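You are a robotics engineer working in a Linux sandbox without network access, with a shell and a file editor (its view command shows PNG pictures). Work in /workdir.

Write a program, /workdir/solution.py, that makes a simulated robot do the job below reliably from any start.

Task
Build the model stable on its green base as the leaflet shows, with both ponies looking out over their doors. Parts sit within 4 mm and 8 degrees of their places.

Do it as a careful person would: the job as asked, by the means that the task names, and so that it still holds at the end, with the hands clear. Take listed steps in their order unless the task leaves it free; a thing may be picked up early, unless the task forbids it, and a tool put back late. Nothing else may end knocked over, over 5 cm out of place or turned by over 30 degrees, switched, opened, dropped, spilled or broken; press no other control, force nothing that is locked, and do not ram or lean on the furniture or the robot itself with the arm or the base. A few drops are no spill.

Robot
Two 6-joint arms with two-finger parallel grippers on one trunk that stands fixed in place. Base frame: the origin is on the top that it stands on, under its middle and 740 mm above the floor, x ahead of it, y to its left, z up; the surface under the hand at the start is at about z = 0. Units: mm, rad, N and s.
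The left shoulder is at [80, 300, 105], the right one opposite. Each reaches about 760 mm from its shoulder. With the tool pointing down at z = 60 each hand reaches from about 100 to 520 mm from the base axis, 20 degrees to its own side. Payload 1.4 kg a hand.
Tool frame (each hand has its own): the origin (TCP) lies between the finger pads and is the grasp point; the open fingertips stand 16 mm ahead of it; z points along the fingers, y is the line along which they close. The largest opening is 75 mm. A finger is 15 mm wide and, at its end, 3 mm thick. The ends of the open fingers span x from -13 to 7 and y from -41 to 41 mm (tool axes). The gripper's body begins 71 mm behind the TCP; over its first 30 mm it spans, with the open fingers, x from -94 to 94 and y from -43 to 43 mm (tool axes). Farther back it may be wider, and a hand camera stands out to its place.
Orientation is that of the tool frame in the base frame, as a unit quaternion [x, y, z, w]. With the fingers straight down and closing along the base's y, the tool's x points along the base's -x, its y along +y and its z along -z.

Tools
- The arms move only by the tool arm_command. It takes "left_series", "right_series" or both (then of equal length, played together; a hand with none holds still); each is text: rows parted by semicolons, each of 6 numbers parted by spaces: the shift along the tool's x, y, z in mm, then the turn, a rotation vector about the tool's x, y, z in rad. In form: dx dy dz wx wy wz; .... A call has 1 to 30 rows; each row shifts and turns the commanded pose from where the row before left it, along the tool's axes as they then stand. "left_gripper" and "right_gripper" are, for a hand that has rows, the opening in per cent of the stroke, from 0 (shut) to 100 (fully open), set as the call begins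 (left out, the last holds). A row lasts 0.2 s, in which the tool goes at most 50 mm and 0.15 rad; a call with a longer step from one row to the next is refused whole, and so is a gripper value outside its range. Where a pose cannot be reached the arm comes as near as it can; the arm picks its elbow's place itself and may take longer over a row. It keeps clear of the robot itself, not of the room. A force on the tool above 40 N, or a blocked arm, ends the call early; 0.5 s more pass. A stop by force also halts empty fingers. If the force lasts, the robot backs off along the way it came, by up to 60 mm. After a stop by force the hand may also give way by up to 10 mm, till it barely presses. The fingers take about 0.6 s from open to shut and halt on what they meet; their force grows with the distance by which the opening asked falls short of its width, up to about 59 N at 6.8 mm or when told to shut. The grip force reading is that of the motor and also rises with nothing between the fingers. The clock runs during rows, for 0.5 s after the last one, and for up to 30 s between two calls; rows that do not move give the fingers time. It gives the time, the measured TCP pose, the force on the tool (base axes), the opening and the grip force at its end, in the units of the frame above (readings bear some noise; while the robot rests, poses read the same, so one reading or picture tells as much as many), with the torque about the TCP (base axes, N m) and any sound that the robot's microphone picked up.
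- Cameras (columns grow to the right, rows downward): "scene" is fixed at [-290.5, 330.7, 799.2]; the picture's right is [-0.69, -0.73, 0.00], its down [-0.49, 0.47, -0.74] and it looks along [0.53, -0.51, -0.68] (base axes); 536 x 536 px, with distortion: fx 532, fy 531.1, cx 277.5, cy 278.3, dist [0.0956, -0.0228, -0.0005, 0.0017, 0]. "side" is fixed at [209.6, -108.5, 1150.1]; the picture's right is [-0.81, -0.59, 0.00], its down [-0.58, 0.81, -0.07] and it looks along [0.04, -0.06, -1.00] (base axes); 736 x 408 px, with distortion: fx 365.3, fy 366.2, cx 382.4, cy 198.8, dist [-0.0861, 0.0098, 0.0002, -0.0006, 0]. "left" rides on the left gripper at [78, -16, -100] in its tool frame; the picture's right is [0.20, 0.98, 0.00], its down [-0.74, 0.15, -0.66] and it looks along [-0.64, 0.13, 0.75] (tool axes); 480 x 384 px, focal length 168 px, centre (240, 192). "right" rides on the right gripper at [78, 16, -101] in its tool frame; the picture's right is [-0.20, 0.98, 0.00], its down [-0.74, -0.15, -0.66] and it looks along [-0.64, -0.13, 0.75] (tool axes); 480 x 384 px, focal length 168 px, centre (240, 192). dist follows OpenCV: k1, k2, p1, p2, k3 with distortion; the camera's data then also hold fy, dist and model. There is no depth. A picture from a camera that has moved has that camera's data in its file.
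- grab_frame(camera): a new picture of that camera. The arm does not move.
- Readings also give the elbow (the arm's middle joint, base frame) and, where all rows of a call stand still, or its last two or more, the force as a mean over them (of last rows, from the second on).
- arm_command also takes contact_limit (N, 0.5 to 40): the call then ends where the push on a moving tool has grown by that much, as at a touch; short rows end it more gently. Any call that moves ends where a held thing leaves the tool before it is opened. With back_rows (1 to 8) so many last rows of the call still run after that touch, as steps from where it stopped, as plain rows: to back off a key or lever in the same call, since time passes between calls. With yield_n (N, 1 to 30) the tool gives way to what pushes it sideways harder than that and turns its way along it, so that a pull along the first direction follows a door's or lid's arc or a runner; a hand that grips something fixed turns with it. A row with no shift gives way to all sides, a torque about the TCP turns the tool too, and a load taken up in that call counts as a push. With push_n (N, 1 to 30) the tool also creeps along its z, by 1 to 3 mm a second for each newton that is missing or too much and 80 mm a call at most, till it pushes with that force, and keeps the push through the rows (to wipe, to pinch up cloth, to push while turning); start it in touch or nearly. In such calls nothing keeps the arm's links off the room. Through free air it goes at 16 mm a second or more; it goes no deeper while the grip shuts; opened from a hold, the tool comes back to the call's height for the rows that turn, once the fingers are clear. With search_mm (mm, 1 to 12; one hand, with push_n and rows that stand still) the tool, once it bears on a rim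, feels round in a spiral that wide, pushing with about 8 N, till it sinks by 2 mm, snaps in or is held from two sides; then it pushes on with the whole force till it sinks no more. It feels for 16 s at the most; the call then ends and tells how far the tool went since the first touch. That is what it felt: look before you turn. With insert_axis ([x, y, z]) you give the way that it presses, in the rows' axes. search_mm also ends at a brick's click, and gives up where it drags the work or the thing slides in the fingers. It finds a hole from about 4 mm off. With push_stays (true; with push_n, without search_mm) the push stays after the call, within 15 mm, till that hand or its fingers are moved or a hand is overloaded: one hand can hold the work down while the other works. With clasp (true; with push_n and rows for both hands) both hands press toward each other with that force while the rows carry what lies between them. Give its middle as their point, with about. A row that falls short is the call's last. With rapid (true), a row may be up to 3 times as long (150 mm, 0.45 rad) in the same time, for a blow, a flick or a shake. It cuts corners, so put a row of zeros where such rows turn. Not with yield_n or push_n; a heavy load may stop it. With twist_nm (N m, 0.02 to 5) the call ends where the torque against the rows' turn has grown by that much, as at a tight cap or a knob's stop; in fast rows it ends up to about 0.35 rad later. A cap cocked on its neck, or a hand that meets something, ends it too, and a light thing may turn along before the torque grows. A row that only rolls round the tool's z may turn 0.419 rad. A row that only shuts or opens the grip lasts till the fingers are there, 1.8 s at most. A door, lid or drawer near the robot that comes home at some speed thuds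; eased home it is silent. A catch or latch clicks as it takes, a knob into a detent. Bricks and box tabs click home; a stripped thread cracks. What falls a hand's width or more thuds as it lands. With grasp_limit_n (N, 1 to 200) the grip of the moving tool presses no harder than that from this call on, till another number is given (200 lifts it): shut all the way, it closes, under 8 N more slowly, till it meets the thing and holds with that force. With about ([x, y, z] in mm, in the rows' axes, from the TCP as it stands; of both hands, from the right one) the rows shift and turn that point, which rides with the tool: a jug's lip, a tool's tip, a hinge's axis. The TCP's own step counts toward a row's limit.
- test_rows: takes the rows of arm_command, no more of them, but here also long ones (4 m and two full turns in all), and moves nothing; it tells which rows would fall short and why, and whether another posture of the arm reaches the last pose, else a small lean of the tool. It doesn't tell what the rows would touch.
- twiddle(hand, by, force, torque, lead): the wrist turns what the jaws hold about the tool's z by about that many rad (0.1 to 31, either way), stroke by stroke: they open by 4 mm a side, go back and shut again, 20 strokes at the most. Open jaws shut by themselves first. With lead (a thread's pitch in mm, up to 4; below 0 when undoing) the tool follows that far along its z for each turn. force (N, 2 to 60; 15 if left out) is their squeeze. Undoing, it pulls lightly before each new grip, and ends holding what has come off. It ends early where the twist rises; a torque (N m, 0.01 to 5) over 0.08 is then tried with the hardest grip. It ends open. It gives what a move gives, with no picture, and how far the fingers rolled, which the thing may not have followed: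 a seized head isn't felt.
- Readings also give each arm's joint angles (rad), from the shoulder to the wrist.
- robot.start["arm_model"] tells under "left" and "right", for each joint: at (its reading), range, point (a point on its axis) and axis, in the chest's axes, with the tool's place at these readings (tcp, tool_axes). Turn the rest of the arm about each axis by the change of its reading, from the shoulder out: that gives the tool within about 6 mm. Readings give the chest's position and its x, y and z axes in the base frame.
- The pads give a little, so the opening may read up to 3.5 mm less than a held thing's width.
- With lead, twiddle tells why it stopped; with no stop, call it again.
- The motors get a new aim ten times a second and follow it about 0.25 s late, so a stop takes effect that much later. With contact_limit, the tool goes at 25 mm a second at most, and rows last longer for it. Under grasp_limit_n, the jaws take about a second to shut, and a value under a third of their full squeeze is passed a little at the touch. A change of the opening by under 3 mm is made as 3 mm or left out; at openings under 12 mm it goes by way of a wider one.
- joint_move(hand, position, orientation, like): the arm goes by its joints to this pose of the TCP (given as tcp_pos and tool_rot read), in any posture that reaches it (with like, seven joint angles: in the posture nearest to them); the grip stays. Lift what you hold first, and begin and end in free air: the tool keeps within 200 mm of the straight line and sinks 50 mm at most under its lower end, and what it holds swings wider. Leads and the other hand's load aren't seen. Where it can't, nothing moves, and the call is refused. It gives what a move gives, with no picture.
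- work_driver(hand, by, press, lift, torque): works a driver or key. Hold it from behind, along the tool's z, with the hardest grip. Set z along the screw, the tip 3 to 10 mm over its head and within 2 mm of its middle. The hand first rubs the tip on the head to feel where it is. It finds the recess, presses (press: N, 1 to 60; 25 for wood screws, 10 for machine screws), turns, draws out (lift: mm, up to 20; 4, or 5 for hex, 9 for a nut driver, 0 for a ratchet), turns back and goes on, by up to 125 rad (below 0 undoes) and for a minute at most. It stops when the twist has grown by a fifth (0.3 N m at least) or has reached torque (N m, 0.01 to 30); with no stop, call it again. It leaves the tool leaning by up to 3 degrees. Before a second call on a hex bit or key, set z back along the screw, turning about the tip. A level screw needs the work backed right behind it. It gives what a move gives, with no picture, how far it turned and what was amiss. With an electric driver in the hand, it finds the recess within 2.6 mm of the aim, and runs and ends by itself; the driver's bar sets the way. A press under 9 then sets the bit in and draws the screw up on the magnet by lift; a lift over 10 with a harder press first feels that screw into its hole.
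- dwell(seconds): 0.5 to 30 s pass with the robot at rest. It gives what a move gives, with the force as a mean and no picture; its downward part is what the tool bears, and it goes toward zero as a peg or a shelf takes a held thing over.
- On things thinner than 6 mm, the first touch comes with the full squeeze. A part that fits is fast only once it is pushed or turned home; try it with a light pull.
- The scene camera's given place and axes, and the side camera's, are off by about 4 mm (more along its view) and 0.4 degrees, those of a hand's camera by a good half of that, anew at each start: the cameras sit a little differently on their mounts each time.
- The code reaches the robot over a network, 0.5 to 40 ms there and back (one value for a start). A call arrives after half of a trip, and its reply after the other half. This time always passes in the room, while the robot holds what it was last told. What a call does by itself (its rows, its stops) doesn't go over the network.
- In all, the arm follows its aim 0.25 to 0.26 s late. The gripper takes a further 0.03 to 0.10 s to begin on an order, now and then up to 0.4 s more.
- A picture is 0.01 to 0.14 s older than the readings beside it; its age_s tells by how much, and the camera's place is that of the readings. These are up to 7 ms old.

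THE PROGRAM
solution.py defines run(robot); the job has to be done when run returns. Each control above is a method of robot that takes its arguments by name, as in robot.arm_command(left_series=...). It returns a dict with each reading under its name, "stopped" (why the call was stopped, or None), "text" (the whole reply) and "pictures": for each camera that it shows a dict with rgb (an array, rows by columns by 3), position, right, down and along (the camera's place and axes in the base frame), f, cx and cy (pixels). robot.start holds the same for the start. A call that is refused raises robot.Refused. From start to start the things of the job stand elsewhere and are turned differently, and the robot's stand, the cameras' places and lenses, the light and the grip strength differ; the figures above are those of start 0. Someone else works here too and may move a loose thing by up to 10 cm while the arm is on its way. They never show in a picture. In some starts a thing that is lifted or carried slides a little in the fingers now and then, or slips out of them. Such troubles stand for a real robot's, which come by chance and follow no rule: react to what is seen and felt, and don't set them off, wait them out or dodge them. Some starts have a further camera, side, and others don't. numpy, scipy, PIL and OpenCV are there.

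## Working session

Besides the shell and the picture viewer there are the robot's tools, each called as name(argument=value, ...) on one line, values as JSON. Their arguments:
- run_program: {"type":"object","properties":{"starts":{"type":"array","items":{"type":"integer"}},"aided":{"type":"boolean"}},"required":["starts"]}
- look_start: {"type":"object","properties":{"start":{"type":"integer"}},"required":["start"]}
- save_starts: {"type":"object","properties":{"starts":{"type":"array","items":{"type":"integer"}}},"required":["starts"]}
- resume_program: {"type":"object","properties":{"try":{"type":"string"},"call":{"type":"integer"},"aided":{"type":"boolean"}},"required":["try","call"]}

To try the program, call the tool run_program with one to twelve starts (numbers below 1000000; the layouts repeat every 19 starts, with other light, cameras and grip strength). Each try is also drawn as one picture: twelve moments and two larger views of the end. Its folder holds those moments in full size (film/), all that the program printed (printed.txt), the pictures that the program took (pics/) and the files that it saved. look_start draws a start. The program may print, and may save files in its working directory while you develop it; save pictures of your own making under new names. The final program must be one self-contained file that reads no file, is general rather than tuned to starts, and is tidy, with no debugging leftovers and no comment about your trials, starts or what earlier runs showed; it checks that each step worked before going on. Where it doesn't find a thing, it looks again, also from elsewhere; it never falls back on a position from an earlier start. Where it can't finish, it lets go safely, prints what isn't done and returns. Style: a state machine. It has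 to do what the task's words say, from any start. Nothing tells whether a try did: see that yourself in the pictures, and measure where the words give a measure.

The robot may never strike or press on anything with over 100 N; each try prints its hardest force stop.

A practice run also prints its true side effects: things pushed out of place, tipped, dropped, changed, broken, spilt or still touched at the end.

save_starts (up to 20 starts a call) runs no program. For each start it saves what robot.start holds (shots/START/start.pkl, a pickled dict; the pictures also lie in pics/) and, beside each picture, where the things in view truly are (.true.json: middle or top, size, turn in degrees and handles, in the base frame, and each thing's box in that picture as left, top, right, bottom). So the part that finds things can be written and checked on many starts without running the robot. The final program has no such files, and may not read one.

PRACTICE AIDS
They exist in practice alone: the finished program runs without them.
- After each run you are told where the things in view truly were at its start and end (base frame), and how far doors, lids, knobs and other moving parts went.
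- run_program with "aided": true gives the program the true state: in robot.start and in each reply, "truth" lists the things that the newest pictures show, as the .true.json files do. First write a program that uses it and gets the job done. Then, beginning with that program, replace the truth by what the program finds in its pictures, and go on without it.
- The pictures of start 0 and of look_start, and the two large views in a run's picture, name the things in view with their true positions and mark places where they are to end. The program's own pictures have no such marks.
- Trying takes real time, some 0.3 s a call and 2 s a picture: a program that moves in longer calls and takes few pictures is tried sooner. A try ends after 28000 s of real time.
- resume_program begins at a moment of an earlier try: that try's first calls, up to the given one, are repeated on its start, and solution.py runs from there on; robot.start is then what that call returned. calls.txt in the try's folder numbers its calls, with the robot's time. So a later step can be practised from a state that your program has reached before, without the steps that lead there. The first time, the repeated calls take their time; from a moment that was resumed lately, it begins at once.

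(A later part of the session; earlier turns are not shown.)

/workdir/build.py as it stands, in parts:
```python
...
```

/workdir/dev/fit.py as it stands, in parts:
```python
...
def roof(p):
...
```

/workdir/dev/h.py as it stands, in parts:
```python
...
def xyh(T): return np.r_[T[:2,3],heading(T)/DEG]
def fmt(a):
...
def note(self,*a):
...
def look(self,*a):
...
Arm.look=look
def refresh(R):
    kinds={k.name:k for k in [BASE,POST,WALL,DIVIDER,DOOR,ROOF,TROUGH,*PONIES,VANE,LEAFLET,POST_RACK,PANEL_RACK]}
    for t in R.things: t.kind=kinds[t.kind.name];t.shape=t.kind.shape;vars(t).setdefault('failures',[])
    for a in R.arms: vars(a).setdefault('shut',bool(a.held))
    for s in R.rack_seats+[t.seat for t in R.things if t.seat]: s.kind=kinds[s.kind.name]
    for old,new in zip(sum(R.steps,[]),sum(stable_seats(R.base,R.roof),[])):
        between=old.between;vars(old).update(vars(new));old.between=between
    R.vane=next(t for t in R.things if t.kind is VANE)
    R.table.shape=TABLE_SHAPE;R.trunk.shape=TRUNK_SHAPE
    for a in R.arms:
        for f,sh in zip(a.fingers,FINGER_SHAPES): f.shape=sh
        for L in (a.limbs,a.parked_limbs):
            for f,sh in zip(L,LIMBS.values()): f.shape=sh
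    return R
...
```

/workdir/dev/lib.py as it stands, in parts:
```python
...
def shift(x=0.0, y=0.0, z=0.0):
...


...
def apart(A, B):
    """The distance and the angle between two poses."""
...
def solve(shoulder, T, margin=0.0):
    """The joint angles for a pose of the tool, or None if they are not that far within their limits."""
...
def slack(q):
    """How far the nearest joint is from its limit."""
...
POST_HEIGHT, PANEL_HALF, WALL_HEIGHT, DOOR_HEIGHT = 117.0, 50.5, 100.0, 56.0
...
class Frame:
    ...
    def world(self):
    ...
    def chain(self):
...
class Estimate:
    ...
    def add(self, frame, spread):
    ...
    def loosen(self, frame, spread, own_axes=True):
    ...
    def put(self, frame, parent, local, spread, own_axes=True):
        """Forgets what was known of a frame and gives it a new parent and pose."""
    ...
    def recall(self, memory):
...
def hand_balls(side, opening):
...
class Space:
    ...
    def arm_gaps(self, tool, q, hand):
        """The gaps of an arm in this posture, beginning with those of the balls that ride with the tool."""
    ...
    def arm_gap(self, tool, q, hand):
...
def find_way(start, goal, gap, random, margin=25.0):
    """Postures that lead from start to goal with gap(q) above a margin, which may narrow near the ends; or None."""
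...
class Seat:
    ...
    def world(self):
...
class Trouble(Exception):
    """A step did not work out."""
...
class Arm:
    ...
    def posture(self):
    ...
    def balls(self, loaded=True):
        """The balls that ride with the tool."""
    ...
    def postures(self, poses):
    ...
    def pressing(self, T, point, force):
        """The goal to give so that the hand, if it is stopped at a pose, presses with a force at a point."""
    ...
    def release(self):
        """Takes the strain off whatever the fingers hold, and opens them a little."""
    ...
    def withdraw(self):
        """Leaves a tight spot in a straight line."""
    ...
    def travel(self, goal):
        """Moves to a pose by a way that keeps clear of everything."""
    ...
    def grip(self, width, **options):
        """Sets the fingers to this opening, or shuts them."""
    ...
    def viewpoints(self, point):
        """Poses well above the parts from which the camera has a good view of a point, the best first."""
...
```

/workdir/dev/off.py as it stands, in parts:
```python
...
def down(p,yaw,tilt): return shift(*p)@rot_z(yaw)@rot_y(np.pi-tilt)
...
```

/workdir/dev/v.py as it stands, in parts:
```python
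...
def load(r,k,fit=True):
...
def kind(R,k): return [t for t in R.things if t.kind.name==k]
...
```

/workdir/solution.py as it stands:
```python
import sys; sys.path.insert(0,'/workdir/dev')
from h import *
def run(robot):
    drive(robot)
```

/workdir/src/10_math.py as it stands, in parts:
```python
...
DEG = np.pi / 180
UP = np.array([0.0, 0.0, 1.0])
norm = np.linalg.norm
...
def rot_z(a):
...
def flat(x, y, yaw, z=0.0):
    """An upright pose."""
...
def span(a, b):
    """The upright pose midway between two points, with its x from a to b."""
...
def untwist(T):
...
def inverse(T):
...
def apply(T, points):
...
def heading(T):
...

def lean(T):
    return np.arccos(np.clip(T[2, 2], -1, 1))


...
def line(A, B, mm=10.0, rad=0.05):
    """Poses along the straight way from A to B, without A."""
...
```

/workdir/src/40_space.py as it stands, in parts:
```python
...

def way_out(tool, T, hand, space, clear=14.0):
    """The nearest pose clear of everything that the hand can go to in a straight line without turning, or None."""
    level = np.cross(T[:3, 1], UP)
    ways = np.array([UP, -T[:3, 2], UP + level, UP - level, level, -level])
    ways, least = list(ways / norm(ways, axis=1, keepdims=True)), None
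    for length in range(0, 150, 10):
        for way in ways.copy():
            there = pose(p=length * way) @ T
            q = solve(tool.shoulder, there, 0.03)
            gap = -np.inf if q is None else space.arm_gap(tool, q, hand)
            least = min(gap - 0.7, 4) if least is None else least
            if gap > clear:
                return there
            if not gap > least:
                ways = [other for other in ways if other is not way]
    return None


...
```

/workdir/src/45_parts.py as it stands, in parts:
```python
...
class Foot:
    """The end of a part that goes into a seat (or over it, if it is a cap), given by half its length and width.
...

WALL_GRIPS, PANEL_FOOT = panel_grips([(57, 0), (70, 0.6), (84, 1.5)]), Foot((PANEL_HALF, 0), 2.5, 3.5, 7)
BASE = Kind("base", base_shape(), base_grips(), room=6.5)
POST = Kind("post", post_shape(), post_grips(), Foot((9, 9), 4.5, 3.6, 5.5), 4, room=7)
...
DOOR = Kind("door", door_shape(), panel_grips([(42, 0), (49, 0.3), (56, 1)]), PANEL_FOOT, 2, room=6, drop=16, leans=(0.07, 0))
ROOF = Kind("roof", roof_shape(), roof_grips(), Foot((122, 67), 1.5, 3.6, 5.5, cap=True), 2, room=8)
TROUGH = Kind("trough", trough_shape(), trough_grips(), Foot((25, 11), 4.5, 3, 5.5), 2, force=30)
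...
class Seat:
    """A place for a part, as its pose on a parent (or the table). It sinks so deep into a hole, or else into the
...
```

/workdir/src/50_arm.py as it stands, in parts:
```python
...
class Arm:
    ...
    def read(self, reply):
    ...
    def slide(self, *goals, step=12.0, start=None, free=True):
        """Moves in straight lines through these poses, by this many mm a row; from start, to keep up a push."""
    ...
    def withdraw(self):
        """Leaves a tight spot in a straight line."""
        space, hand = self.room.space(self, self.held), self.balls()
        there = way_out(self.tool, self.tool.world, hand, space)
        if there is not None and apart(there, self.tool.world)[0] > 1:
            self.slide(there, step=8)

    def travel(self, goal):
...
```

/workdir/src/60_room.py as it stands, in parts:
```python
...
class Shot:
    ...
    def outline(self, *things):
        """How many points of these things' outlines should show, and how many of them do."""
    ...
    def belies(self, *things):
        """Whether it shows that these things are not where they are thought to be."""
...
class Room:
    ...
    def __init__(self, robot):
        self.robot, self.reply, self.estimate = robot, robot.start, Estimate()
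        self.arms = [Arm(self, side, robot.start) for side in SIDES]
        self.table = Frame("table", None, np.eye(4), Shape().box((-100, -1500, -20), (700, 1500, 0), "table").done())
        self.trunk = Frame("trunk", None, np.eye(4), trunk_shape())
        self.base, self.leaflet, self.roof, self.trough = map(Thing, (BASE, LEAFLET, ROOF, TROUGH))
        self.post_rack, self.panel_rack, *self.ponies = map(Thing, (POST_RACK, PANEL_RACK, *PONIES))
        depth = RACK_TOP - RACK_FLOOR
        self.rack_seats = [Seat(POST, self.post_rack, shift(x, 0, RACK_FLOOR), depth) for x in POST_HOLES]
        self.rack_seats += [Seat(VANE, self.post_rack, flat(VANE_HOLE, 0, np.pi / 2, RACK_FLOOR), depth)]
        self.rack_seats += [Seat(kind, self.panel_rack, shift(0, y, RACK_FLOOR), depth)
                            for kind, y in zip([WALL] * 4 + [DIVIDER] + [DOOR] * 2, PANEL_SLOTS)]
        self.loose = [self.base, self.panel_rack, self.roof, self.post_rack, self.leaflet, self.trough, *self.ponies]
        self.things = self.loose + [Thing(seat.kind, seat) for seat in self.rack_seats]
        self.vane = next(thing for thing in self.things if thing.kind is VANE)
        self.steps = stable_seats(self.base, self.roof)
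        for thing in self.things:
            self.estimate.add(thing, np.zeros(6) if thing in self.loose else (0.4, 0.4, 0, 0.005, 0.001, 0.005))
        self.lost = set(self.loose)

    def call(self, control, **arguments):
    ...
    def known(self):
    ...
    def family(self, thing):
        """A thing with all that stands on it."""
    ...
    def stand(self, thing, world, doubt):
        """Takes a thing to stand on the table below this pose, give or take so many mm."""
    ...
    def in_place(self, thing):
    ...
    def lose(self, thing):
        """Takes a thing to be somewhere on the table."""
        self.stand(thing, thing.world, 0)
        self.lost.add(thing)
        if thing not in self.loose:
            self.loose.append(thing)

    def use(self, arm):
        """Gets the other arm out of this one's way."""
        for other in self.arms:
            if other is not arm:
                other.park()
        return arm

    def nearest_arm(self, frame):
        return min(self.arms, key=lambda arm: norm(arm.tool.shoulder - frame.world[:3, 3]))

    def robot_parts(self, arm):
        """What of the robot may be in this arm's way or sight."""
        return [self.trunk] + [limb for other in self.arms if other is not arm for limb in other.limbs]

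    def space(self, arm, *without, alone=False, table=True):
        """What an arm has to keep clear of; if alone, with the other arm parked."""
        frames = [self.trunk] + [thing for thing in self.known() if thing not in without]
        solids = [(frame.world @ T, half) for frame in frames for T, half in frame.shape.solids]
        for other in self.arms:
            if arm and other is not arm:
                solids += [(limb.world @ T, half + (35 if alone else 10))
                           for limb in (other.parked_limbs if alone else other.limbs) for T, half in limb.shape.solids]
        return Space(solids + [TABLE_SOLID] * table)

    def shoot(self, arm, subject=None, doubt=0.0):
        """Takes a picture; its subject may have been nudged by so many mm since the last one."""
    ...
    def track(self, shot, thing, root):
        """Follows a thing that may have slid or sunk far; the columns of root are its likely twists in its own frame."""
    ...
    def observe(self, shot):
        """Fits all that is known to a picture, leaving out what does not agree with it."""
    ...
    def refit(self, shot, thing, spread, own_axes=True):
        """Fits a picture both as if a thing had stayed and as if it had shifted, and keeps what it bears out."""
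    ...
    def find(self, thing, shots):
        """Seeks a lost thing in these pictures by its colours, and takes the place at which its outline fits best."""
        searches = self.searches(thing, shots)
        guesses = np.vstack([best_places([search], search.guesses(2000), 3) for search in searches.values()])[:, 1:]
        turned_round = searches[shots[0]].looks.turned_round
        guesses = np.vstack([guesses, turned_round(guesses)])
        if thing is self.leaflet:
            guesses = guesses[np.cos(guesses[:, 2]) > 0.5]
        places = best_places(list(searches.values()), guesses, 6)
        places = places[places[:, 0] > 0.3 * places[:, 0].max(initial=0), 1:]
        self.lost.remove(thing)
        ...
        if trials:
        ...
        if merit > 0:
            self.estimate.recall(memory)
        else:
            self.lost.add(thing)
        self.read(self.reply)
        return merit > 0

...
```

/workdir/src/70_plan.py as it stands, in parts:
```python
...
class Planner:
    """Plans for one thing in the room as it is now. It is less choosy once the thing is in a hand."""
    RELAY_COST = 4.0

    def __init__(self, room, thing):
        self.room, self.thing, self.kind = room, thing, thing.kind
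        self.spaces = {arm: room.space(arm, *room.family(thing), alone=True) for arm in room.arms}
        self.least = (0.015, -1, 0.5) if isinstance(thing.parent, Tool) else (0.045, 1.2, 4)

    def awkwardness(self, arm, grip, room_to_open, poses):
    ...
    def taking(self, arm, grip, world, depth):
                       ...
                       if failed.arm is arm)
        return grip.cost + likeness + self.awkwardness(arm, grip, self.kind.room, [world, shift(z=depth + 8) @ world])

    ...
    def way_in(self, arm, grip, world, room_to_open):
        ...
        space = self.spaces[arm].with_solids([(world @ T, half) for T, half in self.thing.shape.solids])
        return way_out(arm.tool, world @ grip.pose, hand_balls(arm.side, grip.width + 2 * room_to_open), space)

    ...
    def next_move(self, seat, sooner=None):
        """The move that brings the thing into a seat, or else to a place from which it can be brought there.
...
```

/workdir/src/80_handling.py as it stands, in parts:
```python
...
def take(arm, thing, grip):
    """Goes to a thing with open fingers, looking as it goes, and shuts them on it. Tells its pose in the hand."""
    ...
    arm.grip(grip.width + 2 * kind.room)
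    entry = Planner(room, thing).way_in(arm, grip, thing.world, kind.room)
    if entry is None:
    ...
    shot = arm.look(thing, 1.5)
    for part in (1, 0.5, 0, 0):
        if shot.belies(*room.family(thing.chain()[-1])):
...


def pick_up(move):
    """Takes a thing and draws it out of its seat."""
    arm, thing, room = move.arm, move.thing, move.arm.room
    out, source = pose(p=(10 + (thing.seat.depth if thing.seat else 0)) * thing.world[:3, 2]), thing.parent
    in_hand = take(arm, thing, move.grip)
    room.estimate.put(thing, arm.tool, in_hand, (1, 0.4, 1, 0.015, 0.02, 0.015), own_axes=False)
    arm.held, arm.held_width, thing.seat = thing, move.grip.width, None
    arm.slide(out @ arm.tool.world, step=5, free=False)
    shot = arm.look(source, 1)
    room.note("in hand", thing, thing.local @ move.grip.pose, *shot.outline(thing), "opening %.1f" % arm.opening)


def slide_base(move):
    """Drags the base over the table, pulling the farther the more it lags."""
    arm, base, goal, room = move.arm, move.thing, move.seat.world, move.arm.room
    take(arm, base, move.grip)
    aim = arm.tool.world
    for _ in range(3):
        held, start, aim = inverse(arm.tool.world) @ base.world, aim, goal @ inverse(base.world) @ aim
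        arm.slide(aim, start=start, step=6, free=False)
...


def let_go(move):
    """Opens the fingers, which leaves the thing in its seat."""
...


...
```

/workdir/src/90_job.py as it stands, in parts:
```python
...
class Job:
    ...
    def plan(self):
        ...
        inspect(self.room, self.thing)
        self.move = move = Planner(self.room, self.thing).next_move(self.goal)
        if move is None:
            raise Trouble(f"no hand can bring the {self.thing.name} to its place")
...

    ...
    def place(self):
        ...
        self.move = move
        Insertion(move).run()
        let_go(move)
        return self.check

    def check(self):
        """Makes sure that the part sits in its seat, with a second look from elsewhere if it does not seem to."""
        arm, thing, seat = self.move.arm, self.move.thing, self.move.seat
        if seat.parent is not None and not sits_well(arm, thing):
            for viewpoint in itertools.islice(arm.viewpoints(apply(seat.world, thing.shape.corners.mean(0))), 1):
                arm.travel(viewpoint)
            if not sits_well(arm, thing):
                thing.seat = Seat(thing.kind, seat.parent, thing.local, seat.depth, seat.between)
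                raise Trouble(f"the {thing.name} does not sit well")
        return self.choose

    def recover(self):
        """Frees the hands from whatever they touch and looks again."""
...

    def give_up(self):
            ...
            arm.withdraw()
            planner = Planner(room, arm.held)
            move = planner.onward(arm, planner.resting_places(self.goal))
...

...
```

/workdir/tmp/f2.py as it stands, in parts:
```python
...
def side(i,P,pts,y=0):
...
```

```bash
cd /workdir; cat > tmp/ins2.py <<'E'
import sys,glob,re,collections
kinds=sys.argv[1].split(',');every=sys.argv[2]=='all';n=collections.Counter()
for r in sys.argv[3:]:
  for d in sorted(glob.glob('/workdir/runs/%s*'%r)):
    on=False;cur=[]
    for l in open(d+'/log.txt'):
        w=l.split()
        if len(w)<2: continue
        if w[1]=='=====': on=w[2] in kinds;name=w[2]+('' if 'True' in w else '*')
        if not on or (d.endswith('191') and int(w[0])>950): continue
        if w[1] in('hover','dip','push','righted','lower','level'):
            v=list(map(float,re.findall(r'-?\d+\.\d',l)))
            if w[1]=='hover': cur=[(w[1],v,int(w[0]))]
            else: cur.append((w[1],v,int(w[0])))
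        if w[1] in('RETRY','left') and cur:
            n[name,w[1]]+=1
            if every or w[1]=='RETRY': print(d[-3:],cur[0][2],name,' '.join('%s(%.0f %.0f %.1f %.0f)'%(c[0][0],*c[1][:4]) for c in cur),cur[-1][1][4:6],w[1])
            cur=[]
print(dict(n))
E
python tmp/ins2.py roof all 029 030; python tmp/ins2.py post,vane,trough,grey,brown some 029 030
```

```text
114 686 roof h(1 3 3.9 4) d(0 1 -5.7 2) p(-2 -1 -7.8 -0) r(2 -3 -6.9 0) l(2 -1 -6.2 0) [-0.1, 0.0] left
116 822 roof h(1 2 5.0 -2) d(0 4 -4.7 -4) p(-2 -3 -4.9 2) r(3 -4 -2.9 3) [1.1, 0.8] RETRY
116 832 roof h(1 1 3.8 -2) d(1 3 -4.4 -2) p(-3 -2 -6.7 2) r(1 -4 -6.4 2) l(1 -2 -6.9 0) [0.1, -0.0] left
118 685 roof h(2 -0 3.0 0) d(3 1 -2.8 -1) p(-2 -1 -2.9 4) r(-3 0 -0.4 1) [-1.1, -1.0] RETRY
118 699 roof h(1 -0 4.0 0) d(1 1 -3.3 0) p(-2 1 -3.5 0) r(-0 1 -2.9 0) l(0 1 -3.4 -1) [-0.8, -0.0] left
193 902 roof h(-0 2 2.7 2) d(1 2 -3.7 2) p(-2 -3 -5.0 -2) r(2 -5 -5.1 -2) [-0.7, 0.2] RETRY
193 912 roof h(2 1 5.3 1) d(2 3 -2.1 4) p(0 -4 -6.6 -1) r(2 -4 -5.3 -1) l(3 -3 -4.7 -1) [-0.2, 0.5] left
196 798 roof h(1 3 3.9 3) d(1 3 -3.6 2) p(-2 -3 -5.0 -2) r(3 -6 -2.3 -3) [-1.1, -0.9] RETRY
196 810 roof h(0 3 3.6 3) d(0 3 -2.2 3) p(-3 -3 -4.3 -1) r(3 -4 -2.6 -4) [-1.2, -0.6] RETRY
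196 820 roof h(1 3 5.2 4) d(1 2 -3.0 2) p(-2 -5 -4.6 -2) r(2 -5 -2.0 -4) [-1.2, -0.9] RETRY
196 830 roof h(1 2 5.4 3) d(-0 -0 -3.4 2) p(-2 -4 -4.8 -3) r(3 -5 -1.8 -4) [-1.0, -0.9] RETRY
196 840 roof h(2 0 4.9 0) d(-0 2 -4.7 2) p(-3 -4 -6.1 -2) r(1 -3 -6.5 -1) l(-0 -1 -6.3 0) [0.1, 0.0] left
197 740 roof h(0 4 3.3 -4) d(2 1 -4.4 -1) p(-2 -3 -6.1 2) r(-0 -2 -7.6 -0) l(-1 -1 -7.1 0) [-0.0, 0.1] left
199 729 roof h(-0 2 4.5 -2) d(1 4 -4.0 -3) p(0 -6 -6.1 5) [2.8, -1.7] RETRY
199 737 roof h(1 2 5.7 -2) d(1 1 -5.5 -2) p(-3 0 -7.2 -1) r(1 -4 -7.0 1) l(1 -1 -7.1 -0) [-0.1, -0.0] left
{('roof', 'left'): 7, ('roof', 'RETRY'): 8}
114 720 vane h(1 3 4.6 2) d(1 3 1.3 3) p(-1 1 0.5 1) [16.4, 15.4] RETRY
116 379 post h(5 4 5.9 3) d(6 4 -4.9 3) p(-12 -1 -0.2 -2) [15.4, -14.4] RETRY
116 422 post h(5 4 3.8 3) d(5 5 -2.1 4) p(-1 0 -2.8 -1) r(-2 -1 -0.5 -1) [-1.4, 0.5] RETRY
116 864 vane h(4 4 6.3 3) d(3 3 -0.5 2) p(-4 -4 -1.7 -4) [15.2, -14.7] RETRY
191 411 post h(6 3 6.4 -2) d(7 3 -4.4 -2) p(-13 -1 1.3 2) [-15.7, -13.5] RETRY
195 145 brown h(5 3 4.0 2) d(5 4 -2.4 2) p(-0 0 -2.7 -1) r(-2 -0 -0.7 -0) [0.4, -0.1] RETRY
196 395 post h(6 5 3.6 -4) d(6 4 -1.2 -2) p(4 4 -2.0 -2) r(2 7 -1.2 -7) [-3.7, 0.0] RETRY
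197 177 post h(3 5 4.3 -4) d(6 5 -5.2 -4) p(-3 -2 -2.9 3) r(-9 -6 -1.2 6) [-0.1, 1.8] RETRY
197 222 post h(5 5 2.6 -4) d(4 4 -5.2 -3) p(-7 -2 -2.0 3) [-16.2, -14.9] RETRY
197 776 vane h(1 4 5.2 3) d(2 4 0.8 4) p(-2 1 0.7 0) [16.8, 15.7] RETRY
199 75 trough h(4 5 4.5 3) d(5 4 -2.5 2) p(-2 -2 -3.9 -3) r(-0 -4 -3.9 -4) [-0.9, -0.4] RETRY
{('trough', 'left'): 10, ('grey', 'left'): 10, ('brown', 'left'): 10, ('post', 'left'): 60, ('vane', 'RETRY'): 3, ('vane', 'left'): 7, ('post', 'RETRY'): 6, ('post*', 'left'): 3, ('brown', 'RETRY'): 1, ('trough', 'RETRY'): 1}
```

```bash
cd /workdir; awk '($1>=684 && $1<=712)' runs/030_start199/log.txt | cut -c1-110; echo; awk '($1>=156 && $1<=174)||($1>=488 && $1<=496)' runs/030_start193/log.txt | cut -c1-110; echo;  awk '($1>=30 && $1<=48)' runs/030_start196/log.txt | cut -c1-110
```

```text
684 > check
685 refit door 0.00 0.00
685 left door [0.0 0.0 0.0 -0.0 0.0 0.0] 2 0
685 > choose
685 > prepare
687 refit post rack 0.96 0.96
687 inspect vane 8 5 208 204
687 > turn
687 ===== swivel False 1.32
692 take vane [-1.8 -0.2 -1.3 0.2 -0.4 0.0] 6 3 204 201
694 take vane [4.2 0.6 6.4 0.2 1.0 0.0] 9 8 207 206
696 take vane [1.4 1.2 0.6 -0.2 0.6 -0.1] 13 9 208 204
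698 opening 4.6
702 > check
703 refit vane 0.67 0.67
703 left vane [0.0 0.2 0.0 0.2 -0.0 0.0] 13 12
703 > choose
703 > prepare
703 TROUBLE the right hand finds no way
703 > recover
703 > choose
703 > prepare
703 TROUBLE the right hand finds no way
703 > recover
703 > choose
703 > plan
703 TROUBLE the right hand finds no way
703 > recover
703 > choose
703 > plan
703 TROUBLE the right hand finds no way
703 > recover
703 > choose
703 > plan
706 refit roof 0.91 0.91
706 inspect roof 178 167 178 167
706 ===== roof [0.0 25.0] right True [29.6 0.0 55.6 174.7 -0.0 -43.5] 1.95
706 > pick
711 take roof [2.0 -1.1 0.6 0.1 0.3 0.2] 189 182 189 182

156 refit post rack 0.90 0.90
156 inspect post 61 57 601 548
156 ===== post [-110.0 -30.0] right True [38.0 0.0 65.8 173.9 -0.0 -46.6] 2.57
156 > pick
162 take post [-1.6 0.7 -1.6 -0.0 -0.0 -0.2] 46 46 137 114
164 take post [-0.4 0.1 -1.6 -0.3 -0.1 0.1] 53 53 154 136
166 take post [-3.9 -2.3 -2.6 0.8 -0.6 -0.4] 68 67 199 169
168 take post [5.5 2.5 4.1 -0.6 0.8 0.4] 62 60 186 157
168 TROUBLE the fingers do not get to the post
168 > recover
169 > choose
169 > plan
172 refit post rack 0.91 0.91
172 inspect post 60 55 632 579
172 ===== post [-110.0 -30.0] right True [46.8 0.0 59.9 170.2 -0.0 -58.6] 3.40
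172 > pick
489 > check
490 refit wall 0.81 0.80
490 left wall [-0.0 -0.4 -0.4 -0.6 -0.1 -0.2] 130 109
490 > choose
490 > plan
492 refit panel rack 0.90 0.90
492 inspect wall 158 134 1168 1051
492 TROUBLE no hand can bring the wall to its place
492 > recover
492 > choose
492 > plan
494 refit panel rack 0.90 0.90
494 inspect wall 165 134 1167 1051
494 ===== wall [-110.0 25.0] right True [49.7 0.0 34.4 -0.0 -144.0 -0.0] 6.42
494 > pick

33 > arrange
35 refit base 0.93 0.93
35 inspect base 416 393 416 393
35 rehearse [311.1 -261.2 -0.0 -0.0 0.0 -132.3] 69.49
35 rehearse [332.3 -244.9 -0.0 -0.0 0.0 -127.3] 73.45
35 rehearse [302.2 -284.1 -0.0 -0.0 0.0 -139.3] 68.83
38 UNFITTED
38 TROUBLE the base is not where it was
38 > recover
38 > arrange
40 refit base 0.00 0.00
40 inspect base 413 78 413 78
42 refit base 0.00 0.00
42 inspect base 399 88 399 88
44 refit base 0.00 0.00
44 inspect base 374 71 374 71
44 SEEK base
44 rehearse [306.4 -262.6 0.0 0.0 -0.0 -133.3] 69.26
44 rehearse [292.4 -279.7 0.0 0.0 -0.0 -139.1] 68.47
44 rehearse [337.5 -262.0 0.0 0.0 -0.0 -130.9] 69.06
```

```bash
cd /workdir; cat > tmp/t.py <<'E'
from v import *
R,job,name=pickle.load(open(sorted(glob.glob('/workdir/runs/030_start199/ck703_*'))[0],'rb'));refresh(R)
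for arm in R.arms:
    space,hand=R.space(arm),arm.balls();g=space.arm_gaps(arm.tool,arm.posture,hand)
    print(arm.side,arm.posture.round(2).tolist(),fmt(arm.tool.world),'gap',g.min(),g.argmin(),len(g),len(hand),'rest',apart(arm.rest,arm.tool.world))
    q=arm.postures([arm.rest])[0];print(' rest gap',space.arm_gap(arm.tool,q,hand))
arm=R.arms[1];space,hand=R.space(arm),arm.balls()
for t in R.loose: print(t.name,xyh(t.world))
for goal in [arm.rest]+list(itertools.islice(arm.viewpoints(R.roof.world[:3,3]+35*UP),1)):
  q=arm.postures([goal])[0];print(q.round(2).tolist())
  for m in (30,20,12):
    t0=time.time();n=[find_way(arm.posture,q,lambda q:space.arm_gap(arm.tool,q,hand),R.estimate.random,m) for _ in range(4)];print(m,[w and len(w) for w in n],time.time()-t0)
E
./r tmp/t.py
```

```text
left [0.99, -0.25, 1.74, 1.4, -0.02, -0.07] [161.1 476.9 199.0 -84.3 144.2 11.1] gap 82.14511108398438 99 112 99 rest (np.float64(3.953004929443912), np.float64(0.01254355405059766))
 rest gap 81.58163452148438
right [0.47, 0.8, 0.97, 1.41, -0.16, -1.78] [479.0 -103.0 55.1 -157.9 76.1 13.1] gap 3.339773178100586 8 112 99 rest (np.float64(509.66955553229843), np.float64(2.9936052748906308))
 rest gap 78.80696105957031
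base [ 305.8 -277.9 -136. ]
panel rack [163.8  10.9  11.2]
roof [ 419.4 -536.8   95.5]
post rack [410.7  48.6 -66.1]
leaflet [ 565.3 -337.    -4.2]
trough [ 216.1 -264.  -135.3]
brown pony [ 363.5 -257.6  134.1]
grey pony [ 283.8 -333.6  134.3]
[-1.05, -0.29, 1.75, 1.42, -0.0, -0.0]
30 [None, None, None, None] 2.4928488731384277
20 [None, None, None, None] 2.4625868797302246
12 [None, None, None, None] 2.343630075454712
[-0.59, 0.53, 0.99, 1.41, 0.0, -0.0]
30 [None, None, None, None] 2.2474968433380127
20 [None, None, 9, None] 1.7543036937713623
12 [None, None, None, None] 2.1502060890197754
```

```bash
cd /workdir; python - <<'E'
def sub(f,a,b):
    s=open(f).read();assert a in s,(f,a);open(f,'w').write(s.replace(a,b))
sub('src/40_space.py','''def way_out(tool, T, hand, space, clear=14.0):
    """The nearest pose clear of everything that the hand can go to in a straight line without turning, or None."""''','''def way_out(tool, T, hand, space, leeway=0.0):
    """The nearest pose clear of everything that the hand can go to in a straight line without turning, or None.
    With some mm of leeway it may pass closer to things."""''')
sub('src/40_space.py','''            q = solve(tool.shoulder, there, 0.03)
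            gap = -np.inf if q is None else space.arm_gap(tool, q, hand)
            least = min(gap - 0.7, 4) if least is None else least
            if gap > clear:
''','''            q = solve(tool.shoulder, there, 0.03 - 0.01 * leeway)
            gap = -np.inf if q is None else space.arm_gap(tool, q, hand) + leeway
            least = min(gap - 0.7, 4) - leeway if least is None else least
            if gap > 14:
''')
sub('src/50_arm.py','''        there = way_out(self.tool, self.tool.world, hand, space)
        if there is not None and apart(there, self.tool.world)[0] > 1:
            self.slide(there, step=8)
''','''        ways = (way_out(self.tool, self.tool.world, hand, space, leeway) for leeway in (0, 1, 2.5, 4))
        there = next((way for way in ways if way is not None), self.tool.world)
        if apart(there, self.tool.world)[0] > 1:
            self.slide(there, step=8)
''')
E
python build.py; cat > tmp/t.py <<'E'
from v import *
R,job,name=pickle.load(open(sorted(glob.glob('/workdir/runs/030_start199/ck703_*'))[0],'rb'));refresh(R)
arm=R.arms[1];space,hand=R.space(arm),arm.balls()
for l in (0,1,2.5,4):
    T=way_out(arm.tool,arm.tool.world,hand,space,l);print(l,None if T is None else T[:3,3]-arm.tool.world[:3,3])
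for z in range(0,70,10):
    q=solve(arm.tool.shoulder,shift(z=z)@arm.tool.world,-1);print(z,round(slack(q),3),round(space.arm_gap(arm.tool,q,hand),1))
E
./r tmp/t.py
```

```text
0 None
1 [-31.1  39.1   0. ]
2.5 [-22.   27.7  35.4]
4 [-22.   27.7  35.4]
0 0.127 3.3
10 0.084 3.6
20 0.039 3.6
30 -0.009 3.7
40 -0.062 3.8
50 -0.121 9.8
60 -0.192 19.2
```

```bash
cd /workdir; cp -r src tmp/src_030; python - <<'E'
def sub(f,a,b):
    s=open(f).read();assert a in s,(f,a);open(f,'w').write(s.replace(a,b))
def between(f,a,b,new):
    s=open(f).read();i=s.index(a);j=s.index(b,i) if b else len(s);open(f,'w').write(s[:i]+new+s[j:])
sub('src/10_math.py','''def lean(T):''','''def upright(T):
    return flat(T[0, 3], T[1, 3], heading(T), T[2, 3])


def lean(T):''')
# planner
sub('src/70_plan.py','''    """Plans for one thing in the room as it is now. It is less choosy once the thing is in a hand."""
    RELAY_COST = 4.0

    def __init__(self, room, thing):
        self.room, self.thing, self.kind = room, thing, thing.kind
''','''    """Plans for one thing in the room as it is now. The bolder it is (0 to 1), the less room it asks for."""
    RELAY_COST = 4.0

    def __init__(self, room, thing, boldness=0.0):
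        self.room, self.thing, self.kind, self.boldness = room, thing, thing.kind, boldness
''')
sub('src/70_plan.py','''        self.least = (0.015, -1, 0.5) if isinstance(thing.parent, Tool) else (0.045, 1.2, 4)
''','''        self.least = np.array([0.045, 1.2, 4]) - boldness * np.array([0.03, 2.2, 3.5])
''')
sub('src/70_plan.py','''self.kind.room, [world, shift(z=depth + 8) @ world])''','''self.kind.room, [world, shift(z=depth + 8) @ upright(world)])''')
sub('src/70_plan.py','''hand_balls(arm.side, grip.width + 2 * room_to_open), space)''','''hand_balls(arm.side, grip.width + 2 * room_to_open), space, self.boldness)''')
sub('src/90_job.py','''        self.move = move = Planner(self.room, self.thing).next_move(self.goal)
''','''        moves = (Planner(self.room, self.thing, boldness).next_move(self.goal) for boldness in (0, 0.35, 0.7))
        self.move = move = next(filter(None, moves), None)
''')
sub('src/90_job.py','Planner(self.room, self.thing)\n        move = planner.onward','Planner(self.room, self.thing, 1)\n        move = planner.onward')
sub('src/90_job.py','planner = Planner(room, arm.held)','planner = Planner(room, arm.held, 1)')
between('src/90_job.py','    def check(self):','    def recover(self):','''    def check(self):
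        """Makes sure that the part sits in its seat; if it does not, it is to be taken again from where it is."""
        arm, thing, seat = self.move.arm, self.move.thing, self.move.seat
        if seat.parent is not None and not sits_well(arm, thing):
            thing.seat = Seat(thing.kind, seat.parent, thing.local, seat.depth, seat.between)
            raise Trouble(f"the {thing.name} does not sit well")
        return self.choose

''')
# parts
sub('src/45_parts.py','Foot((PANEL_HALF, 0), 2.5, 3.5, 7)','Foot((PANEL_HALF, 0), 2.2, 3.2, 10)')
sub('src/45_parts.py','Foot((122, 67), 1.5, 3.6, 5.5, cap=True)','Foot((122, 67), 2.5, 3.6, 8, cap=True)')
# room
sub('src/60_room.py','''        self.lost = set(self.loose)
''','''        self.lost, self.unseen = set(self.loose), set(self.loose)
''')
sub('src/60_room.py','''        self.lost.add(thing)
        if thing not in self.loose:
            self.loose.append(thing)
''','''        self.lost.add(thing)
        self.unseen.add(thing)
        if thing not in self.loose:
            self.loose.append(thing)

    def sway(self):
        """The posts stand loosely in their sockets: at a touch they give way, and the panels with them."""
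        for part in filter(self.in_place, self.things):
            if part.kind is POST:
                self.estimate.loosen(part, (0, 0, 0, 0.015, 0.015, 0))
            elif part.seat.between:
                self.estimate.loosen(part, (0.3, 0.15, 0, 0.01, 0, 0.005))

    def settle(self):
        """Left alone, the parts stand upright in their places."""
        for part in filter(self.in_place, self.things):
            if part is not self.roof:
                self.estimate.put(part, part.seat.parent, part.seat.local, (0.3, 0.3, 0.1, 0.004, 0.004, 0.01))
''')
sub('src/60_room.py','''[thing for thing in self.known() if thing not in without]''','''[thing for thing in self.things if self.unseen.isdisjoint(thing.chain()) and thing not in without]''')
sub('src/60_room.py','''            self.estimate.recall(memory)
        else:
            self.lost.add(thing)''','''            self.estimate.recall(memory)
            self.unseen.discard(thing)
        else:
            self.lost.add(thing)''')
# handling
f='src/80_handling.py'
sub(f,'entry = Planner(room, thing).way_in','entry = Planner(room, thing, 1).way_in')
sub(f,'for part in (1, 0.5, 0, 0):','for part in (1, 0.5, 0, 0, 0, 0):')
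between(f,'def pick_up(move):','def slide_base','''def pick_up(move):
    """Takes a thing and draws it out of its seat, upright so that it does not jam there."""
    arm, thing, room, seat = move.arm, move.thing, move.arm.room, move.thing.seat
    in_hand = take(arm, thing, move.grip)
    low, leans = upright(thing.world) @ inverse(in_hand), lean(thing.world) > 2 * DEG
    room.estimate.put(thing, arm.tool, in_hand, (1, 0.4, 1, 0.015, 0.02, 0.015), own_axes=False)
    arm.held, arm.held_width, thing.seat = thing, move.grip.width, None
    arm.slide(*[low] * int(leans), shift(z=10 + (seat.depth if seat else 0)) @ low, step=5, free=False)
    shot = arm.look(seat and seat.parent, 1.5)
    room.note("in hand", thing, thing.local @ move.grip.pose, *shot.outline(thing), "opening %.1f" % arm.opening)
    if seat and shot.belies(*room.family(seat.parent)):
        arm.slide(low, step=5, free=False)
        room.refit(room.shoot(arm), seat.parent.chain()[-1], 12 * room.ON_TABLE)
        if apart(thing.world, seat.world)[0] < 4:
            let_go(arm, thing, seat)
        raise Trouble(f"the {seat.parent.name} comes up with the {thing.name}")


''')
between(f,'def let_go(move):',None,'''def let_go(arm, thing, seat):
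    """Opens the fingers, which leaves the thing in its seat."""
    arm.release()
    if seat.parent is None:
        arm.room.stand(thing, thing.world, 2)
    else:
        thing.seat = seat
        arm.room.estimate.put(thing, seat.parent, seat.local, np.zeros(6))
    arm.withdraw()


def swivel(move):
    """Turns the vane in its hole."""
    arm, vane = move.arm, move.thing
    hand = shift(z=2) @ inverse(take(arm, vane, move.grip))
    arm.slide(*(T @ hand for T in line(vane.world, move.seat.world, 15, 0.2)), free=False)
    let_go(arm, vane, move.seat)


def sits_well(arm, thing):
    """Looks whether a thing sits in its seat, with any posts upright beside it. Unless the first picture shows
    that, it looks from elsewhere; so it does with a panel, which the hand's camera sees edge on."""
    room, seat, doubt = arm.room, thing.seat, False
    leans, posts = np.multiply(thing.kind.leans, not room.in_place(thing)), list(map(room.occupant, seat.between))
    elsewhere = itertools.islice(arm.viewpoints(apply(seat.world, thing.shape.corners.mean(0))), 2)
    for viewpoint in itertools.chain([None] * (not posts), elsewhere):
        if viewpoint is not None:
            with contextlib.suppress(NoWay):
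                arm.travel(viewpoint)
        room.settle()
        room.estimate.put(thing, seat.parent, seat.local, (1, 1, 1, 0.02, 0.02, 0.02))
        shot = room.shoot(arm, thing, 1)
        room.observe(shot)
        room.track(shot, thing, np.diag([1, 1, 3 + thing.kind.drop / 3, *leans, 0]))
        room.refit(shot, thing, (2, 2, 3, 0.05, 0.05, 0.05))
        room.note("left", thing, inverse(seat.world) @ thing.world, *shot.outline(thing), *(shot.outline(post) for post in posts))
        distance, angle = apart(seat.world, thing.world)
        if distance > 3 or angle > 6 * DEG + norm(leans) or any(map(shot.belies, [thing, *posts])):
            doubt = True
        elif shot.fitted and shot.outline(thing)[1] > 6:
            room.settle()
            return True
    return not doubt


class Insertion:
    """Sets the held thing into a seat. It is tipped so that one corner dips in first; that corner is brought to
    the seat's corner, and from there the rest of the foot follows."""
    HOVER, PUSH, ATTEMPTS = 5.0, 0.6, 6

    def __init__(self, move):
        self.arm, self.room, self.thing, self.seat, self.turn = move.arm, move.arm.room, move.thing, move.seat, move.turn
        self.foot, self.signs = self.thing.kind.foot, np.array(move.corner)
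        self.corner, self.square = np.r_[self.signs * self.foot.half, 0], self.signs.all()
        self.inset, self.dip = self.foot.inset, self.foot.dip
        self.posts, self.offset = list(map(self.room.occupant, self.seat.between)), np.eye(4)

    @property
    def rim(self):
        """The thing's pose when its foot is level with the rim, or with the tops of the posts."""
        return self.seat.world @ shift(z=self.seat.depth) @ self.offset @ rot_z(self.turn)

    def hand(self, inset, height, tipped=1.0):
        """The tool's pose with the low corner that far inside its place and that high over the rim."""
        return self.rim @ self.foot.tipped(self.signs, inset, height, tipped) @ inverse(self.thing.local)

    def miss(self):
        """How far the low corner is inside its place along x and y, how high it is, and how far the other end is off
        to the side."""
        relative, inward = inverse(self.rim) @ self.thing.world, np.where(self.signs, -self.foot.sense * self.signs, 1)
        x, y, z = (apply(relative, self.corner) - self.corner) * np.r_[inward, 1]
        return x, y, z, apply(relative, -self.corner)[1] + self.corner[1]

    def heights(self):
        """How high each corner of the foot is over the rim."""
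        return apply(inverse(self.rim) @ self.thing.world, [(*self.foot.half * signs, 0) for signs in self.foot.corners])[:, 2]

    def measure(self, touching=True):
        if touching and (self.posts or self.thing is self.room.roof):
            self.room.sway()
        self.arm.look(self.seat.parent, 0.5)
        if self.posts and not touching:
            tops = span(*(apply(post.world, POST_HEIGHT * UP) for post in self.posts))
            self.offset = inverse(self.seat.world @ shift(z=self.seat.depth)) @ tops
        return self.miss()

    def check_hold(self):
        """Looks whether the thing has slid in the fingers, and whether its seat is still there."""
        room, parent = self.room, self.seat.parent
        room.settle()
        for post in self.posts:
            room.estimate.loosen(post, (0, 0, 0, 0.008, 0.008, 0))
        if parent is room.roof:
            room.estimate.loosen(room.roof, (1, 1, 0.5, 0.005, 0.005, 0.005))
        shot = room.shoot(self.arm, parent, 2)
        room.refit(shot, self.thing, (4, 0.2, 4, 0.005, 0.08, 0.005), own_axes=False)
        room.note("hold", self.thing.local, *shot.outline(self.thing), *shot.outline(*room.family(parent)))
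        if shot.belies(*room.family(parent)):
            raise Trouble(f"the {parent.name} is not where it was")

    def aim(self):
        """Brings the low corner over its way in."""
        for _ in range(5):
            self.arm.slide(self.hand(self.inset, self.HOVER), step=4)
            x, y, z, aside = self.measure(touching=False)
            x, y = (x, y) - self.inset * abs(self.signs)
            if self.square:
                good = max(abs(x), abs(y)) < 2
            else:
                good = max(abs(x) / 1.5, abs(y), abs(aside) / 2) < 0.8 or not self.seat.depth
            if good and abs(z - self.HOVER) < 2.5:
                break

    def enter(self):
        """Tries to get the foot in and tells whether it is."""
        self.arm.slide(self.hand(self.inset, -self.dip), step=3, free=False)
        self.measure()
        return self.cap() if self.foot.sense < 0 else self.nestle() if self.square else self.thread()

    def nestle(self):
        """Pushes the low corner into the hole's corner, and rights the thing there while it goes down."""
        def cornered(height, tipped=1.0):
            force = self.rim[:3, :2] @ self.signs * self.PUSH
            return self.arm.pressing(self.hand(0, height, tipped), apply(self.rim, self.corner), force)

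        self.arm.slide(self.hand(0, -self.dip), last := cornered(-self.dip), step=2, free=False)
        x, y, z, _ = self.measure()
        if min(x, y) < -3:
            self.dip += 1.2
            return False
        if z > 0.5:
            return False
        deep = min(self.seat.depth + 2.5, 10)
        self.arm.slide(cornered(-min(self.dip + 4, deep)), cornered(-deep, 0), step=3, start=last, free=False)
        x, y, _, aside = self.measure()
        if self.seat.depth > 6:
            return self.heights().max() < -4
        middle = self.heights().mean()
        return middle < -1.2 and max(abs(x), abs(y), abs(aside)) < 0.8 - 0.6 * middle

    def thread(self):
        """Brings a panel's high end over its own way in, which takes the low corner a little past its place, and
        goes straight down. An end that misses its groove would wedge the posts apart."""
        past, deep, tipped = (-1.3, 18, 1) if self.posts else (-0.5, 12, 0.3)
        for _ in range(4):
            self.arm.slide(self.hand(past, -7), step=2)
            x, _, z, aside = self.measure()
            if z > -2:
                return False
            if max(abs(x - past), abs(aside)) < 1.2:
                break
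        self.arm.slide(self.hand(past, -deep, tipped), step=3, free=False)
        x, _, _, aside = self.measure()
        return self.heights().max() < -4 and (not self.posts or x > -3.3 and abs(aside) < 2.8)

    def cap(self):
        """Draws the roof's low corner against its post, so that the far sides are clear of theirs, and levels it."""
        self.arm.slide(self.hand(-2.5, -self.dip - 1), step=2, free=False)
        if self.measure()[2] > -1:
            self.inset += 1.5
            return False
        for _ in range(3):
            self.arm.slide(self.hand(-2, -self.seat.depth - 2.5, 0), step=3, free=False)
            self.measure()
            if self.heights().max() < -2.3:
                return True
        return False

    def lower(self):
        """Takes the thing down to where it is let go, easing it where it sticks. Tells whether it got there."""
        self.offset, bottom = np.eye(4), -self.seat.depth + (self.thing.kind.drop if self.posts else 0) - 1
        for height in [*np.arange(-40, bottom + 5, -35), bottom]:
            for _ in range(3):
                self.arm.slide(self.hand(0, height, 0), step=5, free=False)
                z = self.measure()[2]
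                if z < height + 5:
                    break
                self.room.note("STICKS")
                self.arm.slide(self.hand(0, z + 3, 0), step=4, free=False)
            else:
                return False
        return True

    def lift(self):
        height = max(-self.heights().min(), 0) + self.HOVER + 2
        self.arm.slide(shift(z=height) @ self.arm.tool.world, step=4, free=False)

    def run(self):
        self.room.note("signs", self.signs)
        heights = self.HOVER + np.array([5, 1] if self.posts else [15, 10, 5, 1])
        starts = [self.hand(self.inset, height) for height in heights]
        self.arm.travel(next((T for T in starts if solve(self.arm.tool.shoulder, T, 0.01) is not None), starts[-1]))
        for _ in range(self.ATTEMPTS):
            self.check_hold()
            self.aim()
            if (not self.seat.depth or self.enter()) and self.lower():
                return let_go(self.arm, self.thing, self.seat)
            self.room.note("RETRY")
            self.lift()
        raise Trouble(f"the {self.thing.name} does not go in")
''')
sub('src/90_job.py','''        Insertion(move).run()
        let_go(move)
        return''','''        Insertion(move).run()
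        return''')
sub('src/90_job.py','''                    Insertion(move).run()
                    let_go(move)
''','''                    Insertion(move).run()
''')
sub('dev/h.py','def refresh(R):','''_measure=Insertion.measure
@functools.cache
def _label(code,line):
    import linecache
    first=next(n for n in range(code.co_firstlineno,line+1) if 'self.measure(' in linecache.getline(code.co_filename,n))
    return dict(aim='hover',enter='dip',lower='lower').get(code.co_name,'push' if first==line else 'righted')
def measure(self,**k):
    m=_measure(self,**k);f=sys._getframe(1)
    self.room.note(_label(f.f_code,f.f_lineno),np.array(m),untwist(inverse(self.rim)@self.thing.world)[3:]/DEG,'top %.1f'%self.heights().max());return m
Insertion.measure=measure
def refresh(R):
    vars(R).setdefault('unseen',set(R.lost))''')
s=open('build.py').read();s=''.join(l for l in s.splitlines(True) if 'measure' not in l);open('build.py','w').write(s)
E
python build.py; cat dev/fake.py; cat tmp/allfake.sh
```

```text
# kinematic smoke test: perfect sight, joints with a dead band, no contact
import sys,os
os.environ.setdefault('OPENBLAS_NUM_THREADS','1')
sys.path.insert(0,'/workdir/dev')
import h,lib,json,collections
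from h import *
from off import fake
L=json.load(open('/workdir/tmp/layouts.json'))
class Refused(Exception): pass
class Fake:
    Refused=Refused
    def __init__(s,n):
        s.start={k:v for k,v in pickle.load(open('/workdir/shots/%d/start.pkl'%n,'rb')).items() if k!='pictures'}
        s.r=dict(s.start,stopped=None,text='');s.q={a:read_angles(s.r,a) for a in SIDES};s.T={a:read_pose(s.r,a) for a in SIDES};s.rng=np.random.default_rng(n);s.rows=0;s.pics=0;s.worst=[]
    def arm_command(s,**k):
        for a in SIDES:
            if a+'_series' not in k: continue
            op=s.r[a+'_opening'];text='';A=s.job.room.arms[a=='right'];mv=s.job.move
            if a+'_gripper' in k: op=k[a+'_gripper']*.75 or (s.width-1)
            sp=s.job.room.space(A,A.held,*([mv.thing] if mv and (A.shut or not A.held and a+'_gripper' in k) else []));hand=A.balls(False)
            for row in k[a+'_series'].split(';'):
                d=np.array(row.split(),float);assert norm(d[:3])<=50 and norm(d[3:])<=.15;s.rows+=1
                s.T[a]=s.T[a]@twist(d);q=solve(SHOULDERS[a],s.T[a])
                if q is None: text='out of reach';continue
                band=.007+.002*s.rng.normal(size=6);e=q-s.q[a];s.q[a]=np.where(abs(e)>band,q-np.sign(e)*band,s.q[a])
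                g=sp.arm_gaps(A.tool,s.q[a],hand);nf=2*len(FINGER_BALLS)
                if g[nf:].min()<0 or (g[:nf].min()<(0 if op>s.width+1 else -4) and s.width not in (57.6,7.6)): b=(g.argmin(),len(g));s.job.room.note('TOUCH',float(g[:nf].min()),float(g[nf:].min()),b)
            s.r=fake(s.r,a,s.q[a],op);T=forward(SHOULDERS[a],s.q[a]);s.r[a+'_tcp_pos']=T[:3,3];s.r[a+'_tool_rot']=Rotation.from_matrix(T[:3,:3]).as_quat();s.r['text']=text
        return s.r
    width=0
_m=Insertion.measure
def measure(s,label):
    m=np.array(_m(s,label))
    if label in('push','righted'): m[[0,1,3]]=0
    return m
Insertion.measure=measure
def go(n,verbose=False):
    rb=Fake(n);log=[]
    Room.note=lambda s,*a:log.append('%d %s'%(getattr(s,'calls',0),' '.join(map(fmt,a))))
    def shoot(R,arm,*a): rb.pics+=1;return Shot(arm,None,R.reply)
    def observe(R,shot): shot.fitted=True;shot.support={t:(100,100) for t in R.things}
    def find(R,t,shots): t.local=flat(*np.array(L[str(n)][t.name])*[1,1,DEG]);R.lost.discard(t);return True
    Room.shoot,Room.observe,Room.find=shoot,observe,find;h.dump=Room.track=Room.tell_head_from_tail=lambda *a:0
    if not hasattr(lib,'_take'): lib._take=lib.take
    def take(arm,thing,grip,*a): rb.width=grip.width;return lib._take(arm,thing,grip,*a)
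    lib.take=take
    for name,f in getattr(h,'FAKE',{}).items(): setattr(lib,name,f)
    job=rb.job=Job(rb);state=job.survey;t0=time.time()
    try:
        while state:
            state=job.step(state)
            if job.troubles and len(job.troubles)==1: job.room.robot=None;pickle.dump(job,open('/workdir/tmp/fakejob%d.pkl'%n,'wb'));job.room.robot=rb
            if len(job.troubles)>2: break
    except Exception:
        import traceback;log.append('CRASH '+' '.join(traceback.format_exc()[-330:].replace('^','').replace('~','').split()))
    open('/workdir/tmp/fake%d.txt'%n,'w').write('\n'.join(log))
    bad=[l for l in log if any(w in l for w in ('CRASH','TOUCH','STOP','TROUBLE','ASIDE'))]
    print(n,'placed',placed(job),'calls',job.room.calls,'pics',rb.pics,'rows',rb.rows,'retries',sum('RETRY' in l for l in log),'%.0fs'%(time.time()-t0),len(bad),bad[:2],bad[-1] if len(bad)>2 else '',flush=True)
if __name__=='__main__':
    for n in ([n for n in range(19) if n!=15] if sys.argv[1]=='all' else map(int,sys.argv[1].split(','))): go(n)
cd /workdir
(./r dev/fake.py 0,2,18,1,3,4,5,6,7 > tmp/fa.txt & ./r dev/fake.py 9,11,8,10,12,13,14,16,17 > tmp/fb.txt; wait); cat tmp/fa.txt tmp/fb.txt | grep -v "is built" | grep -v " 0 \[\]" | cut -c1-200
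for n in 0 1 2 3 4 5 6 7 8 9 10 11 12 13 14 16 17 18; do echo $n $(grep "=====" tmp/fake$n.txt | awk '{if ($0~/False/ || $NF>5 || $3=="vane") printf "%s%s:%.0f ", substr($3,1,2), ($0~/False/?"*":""), $NF}'); done
```

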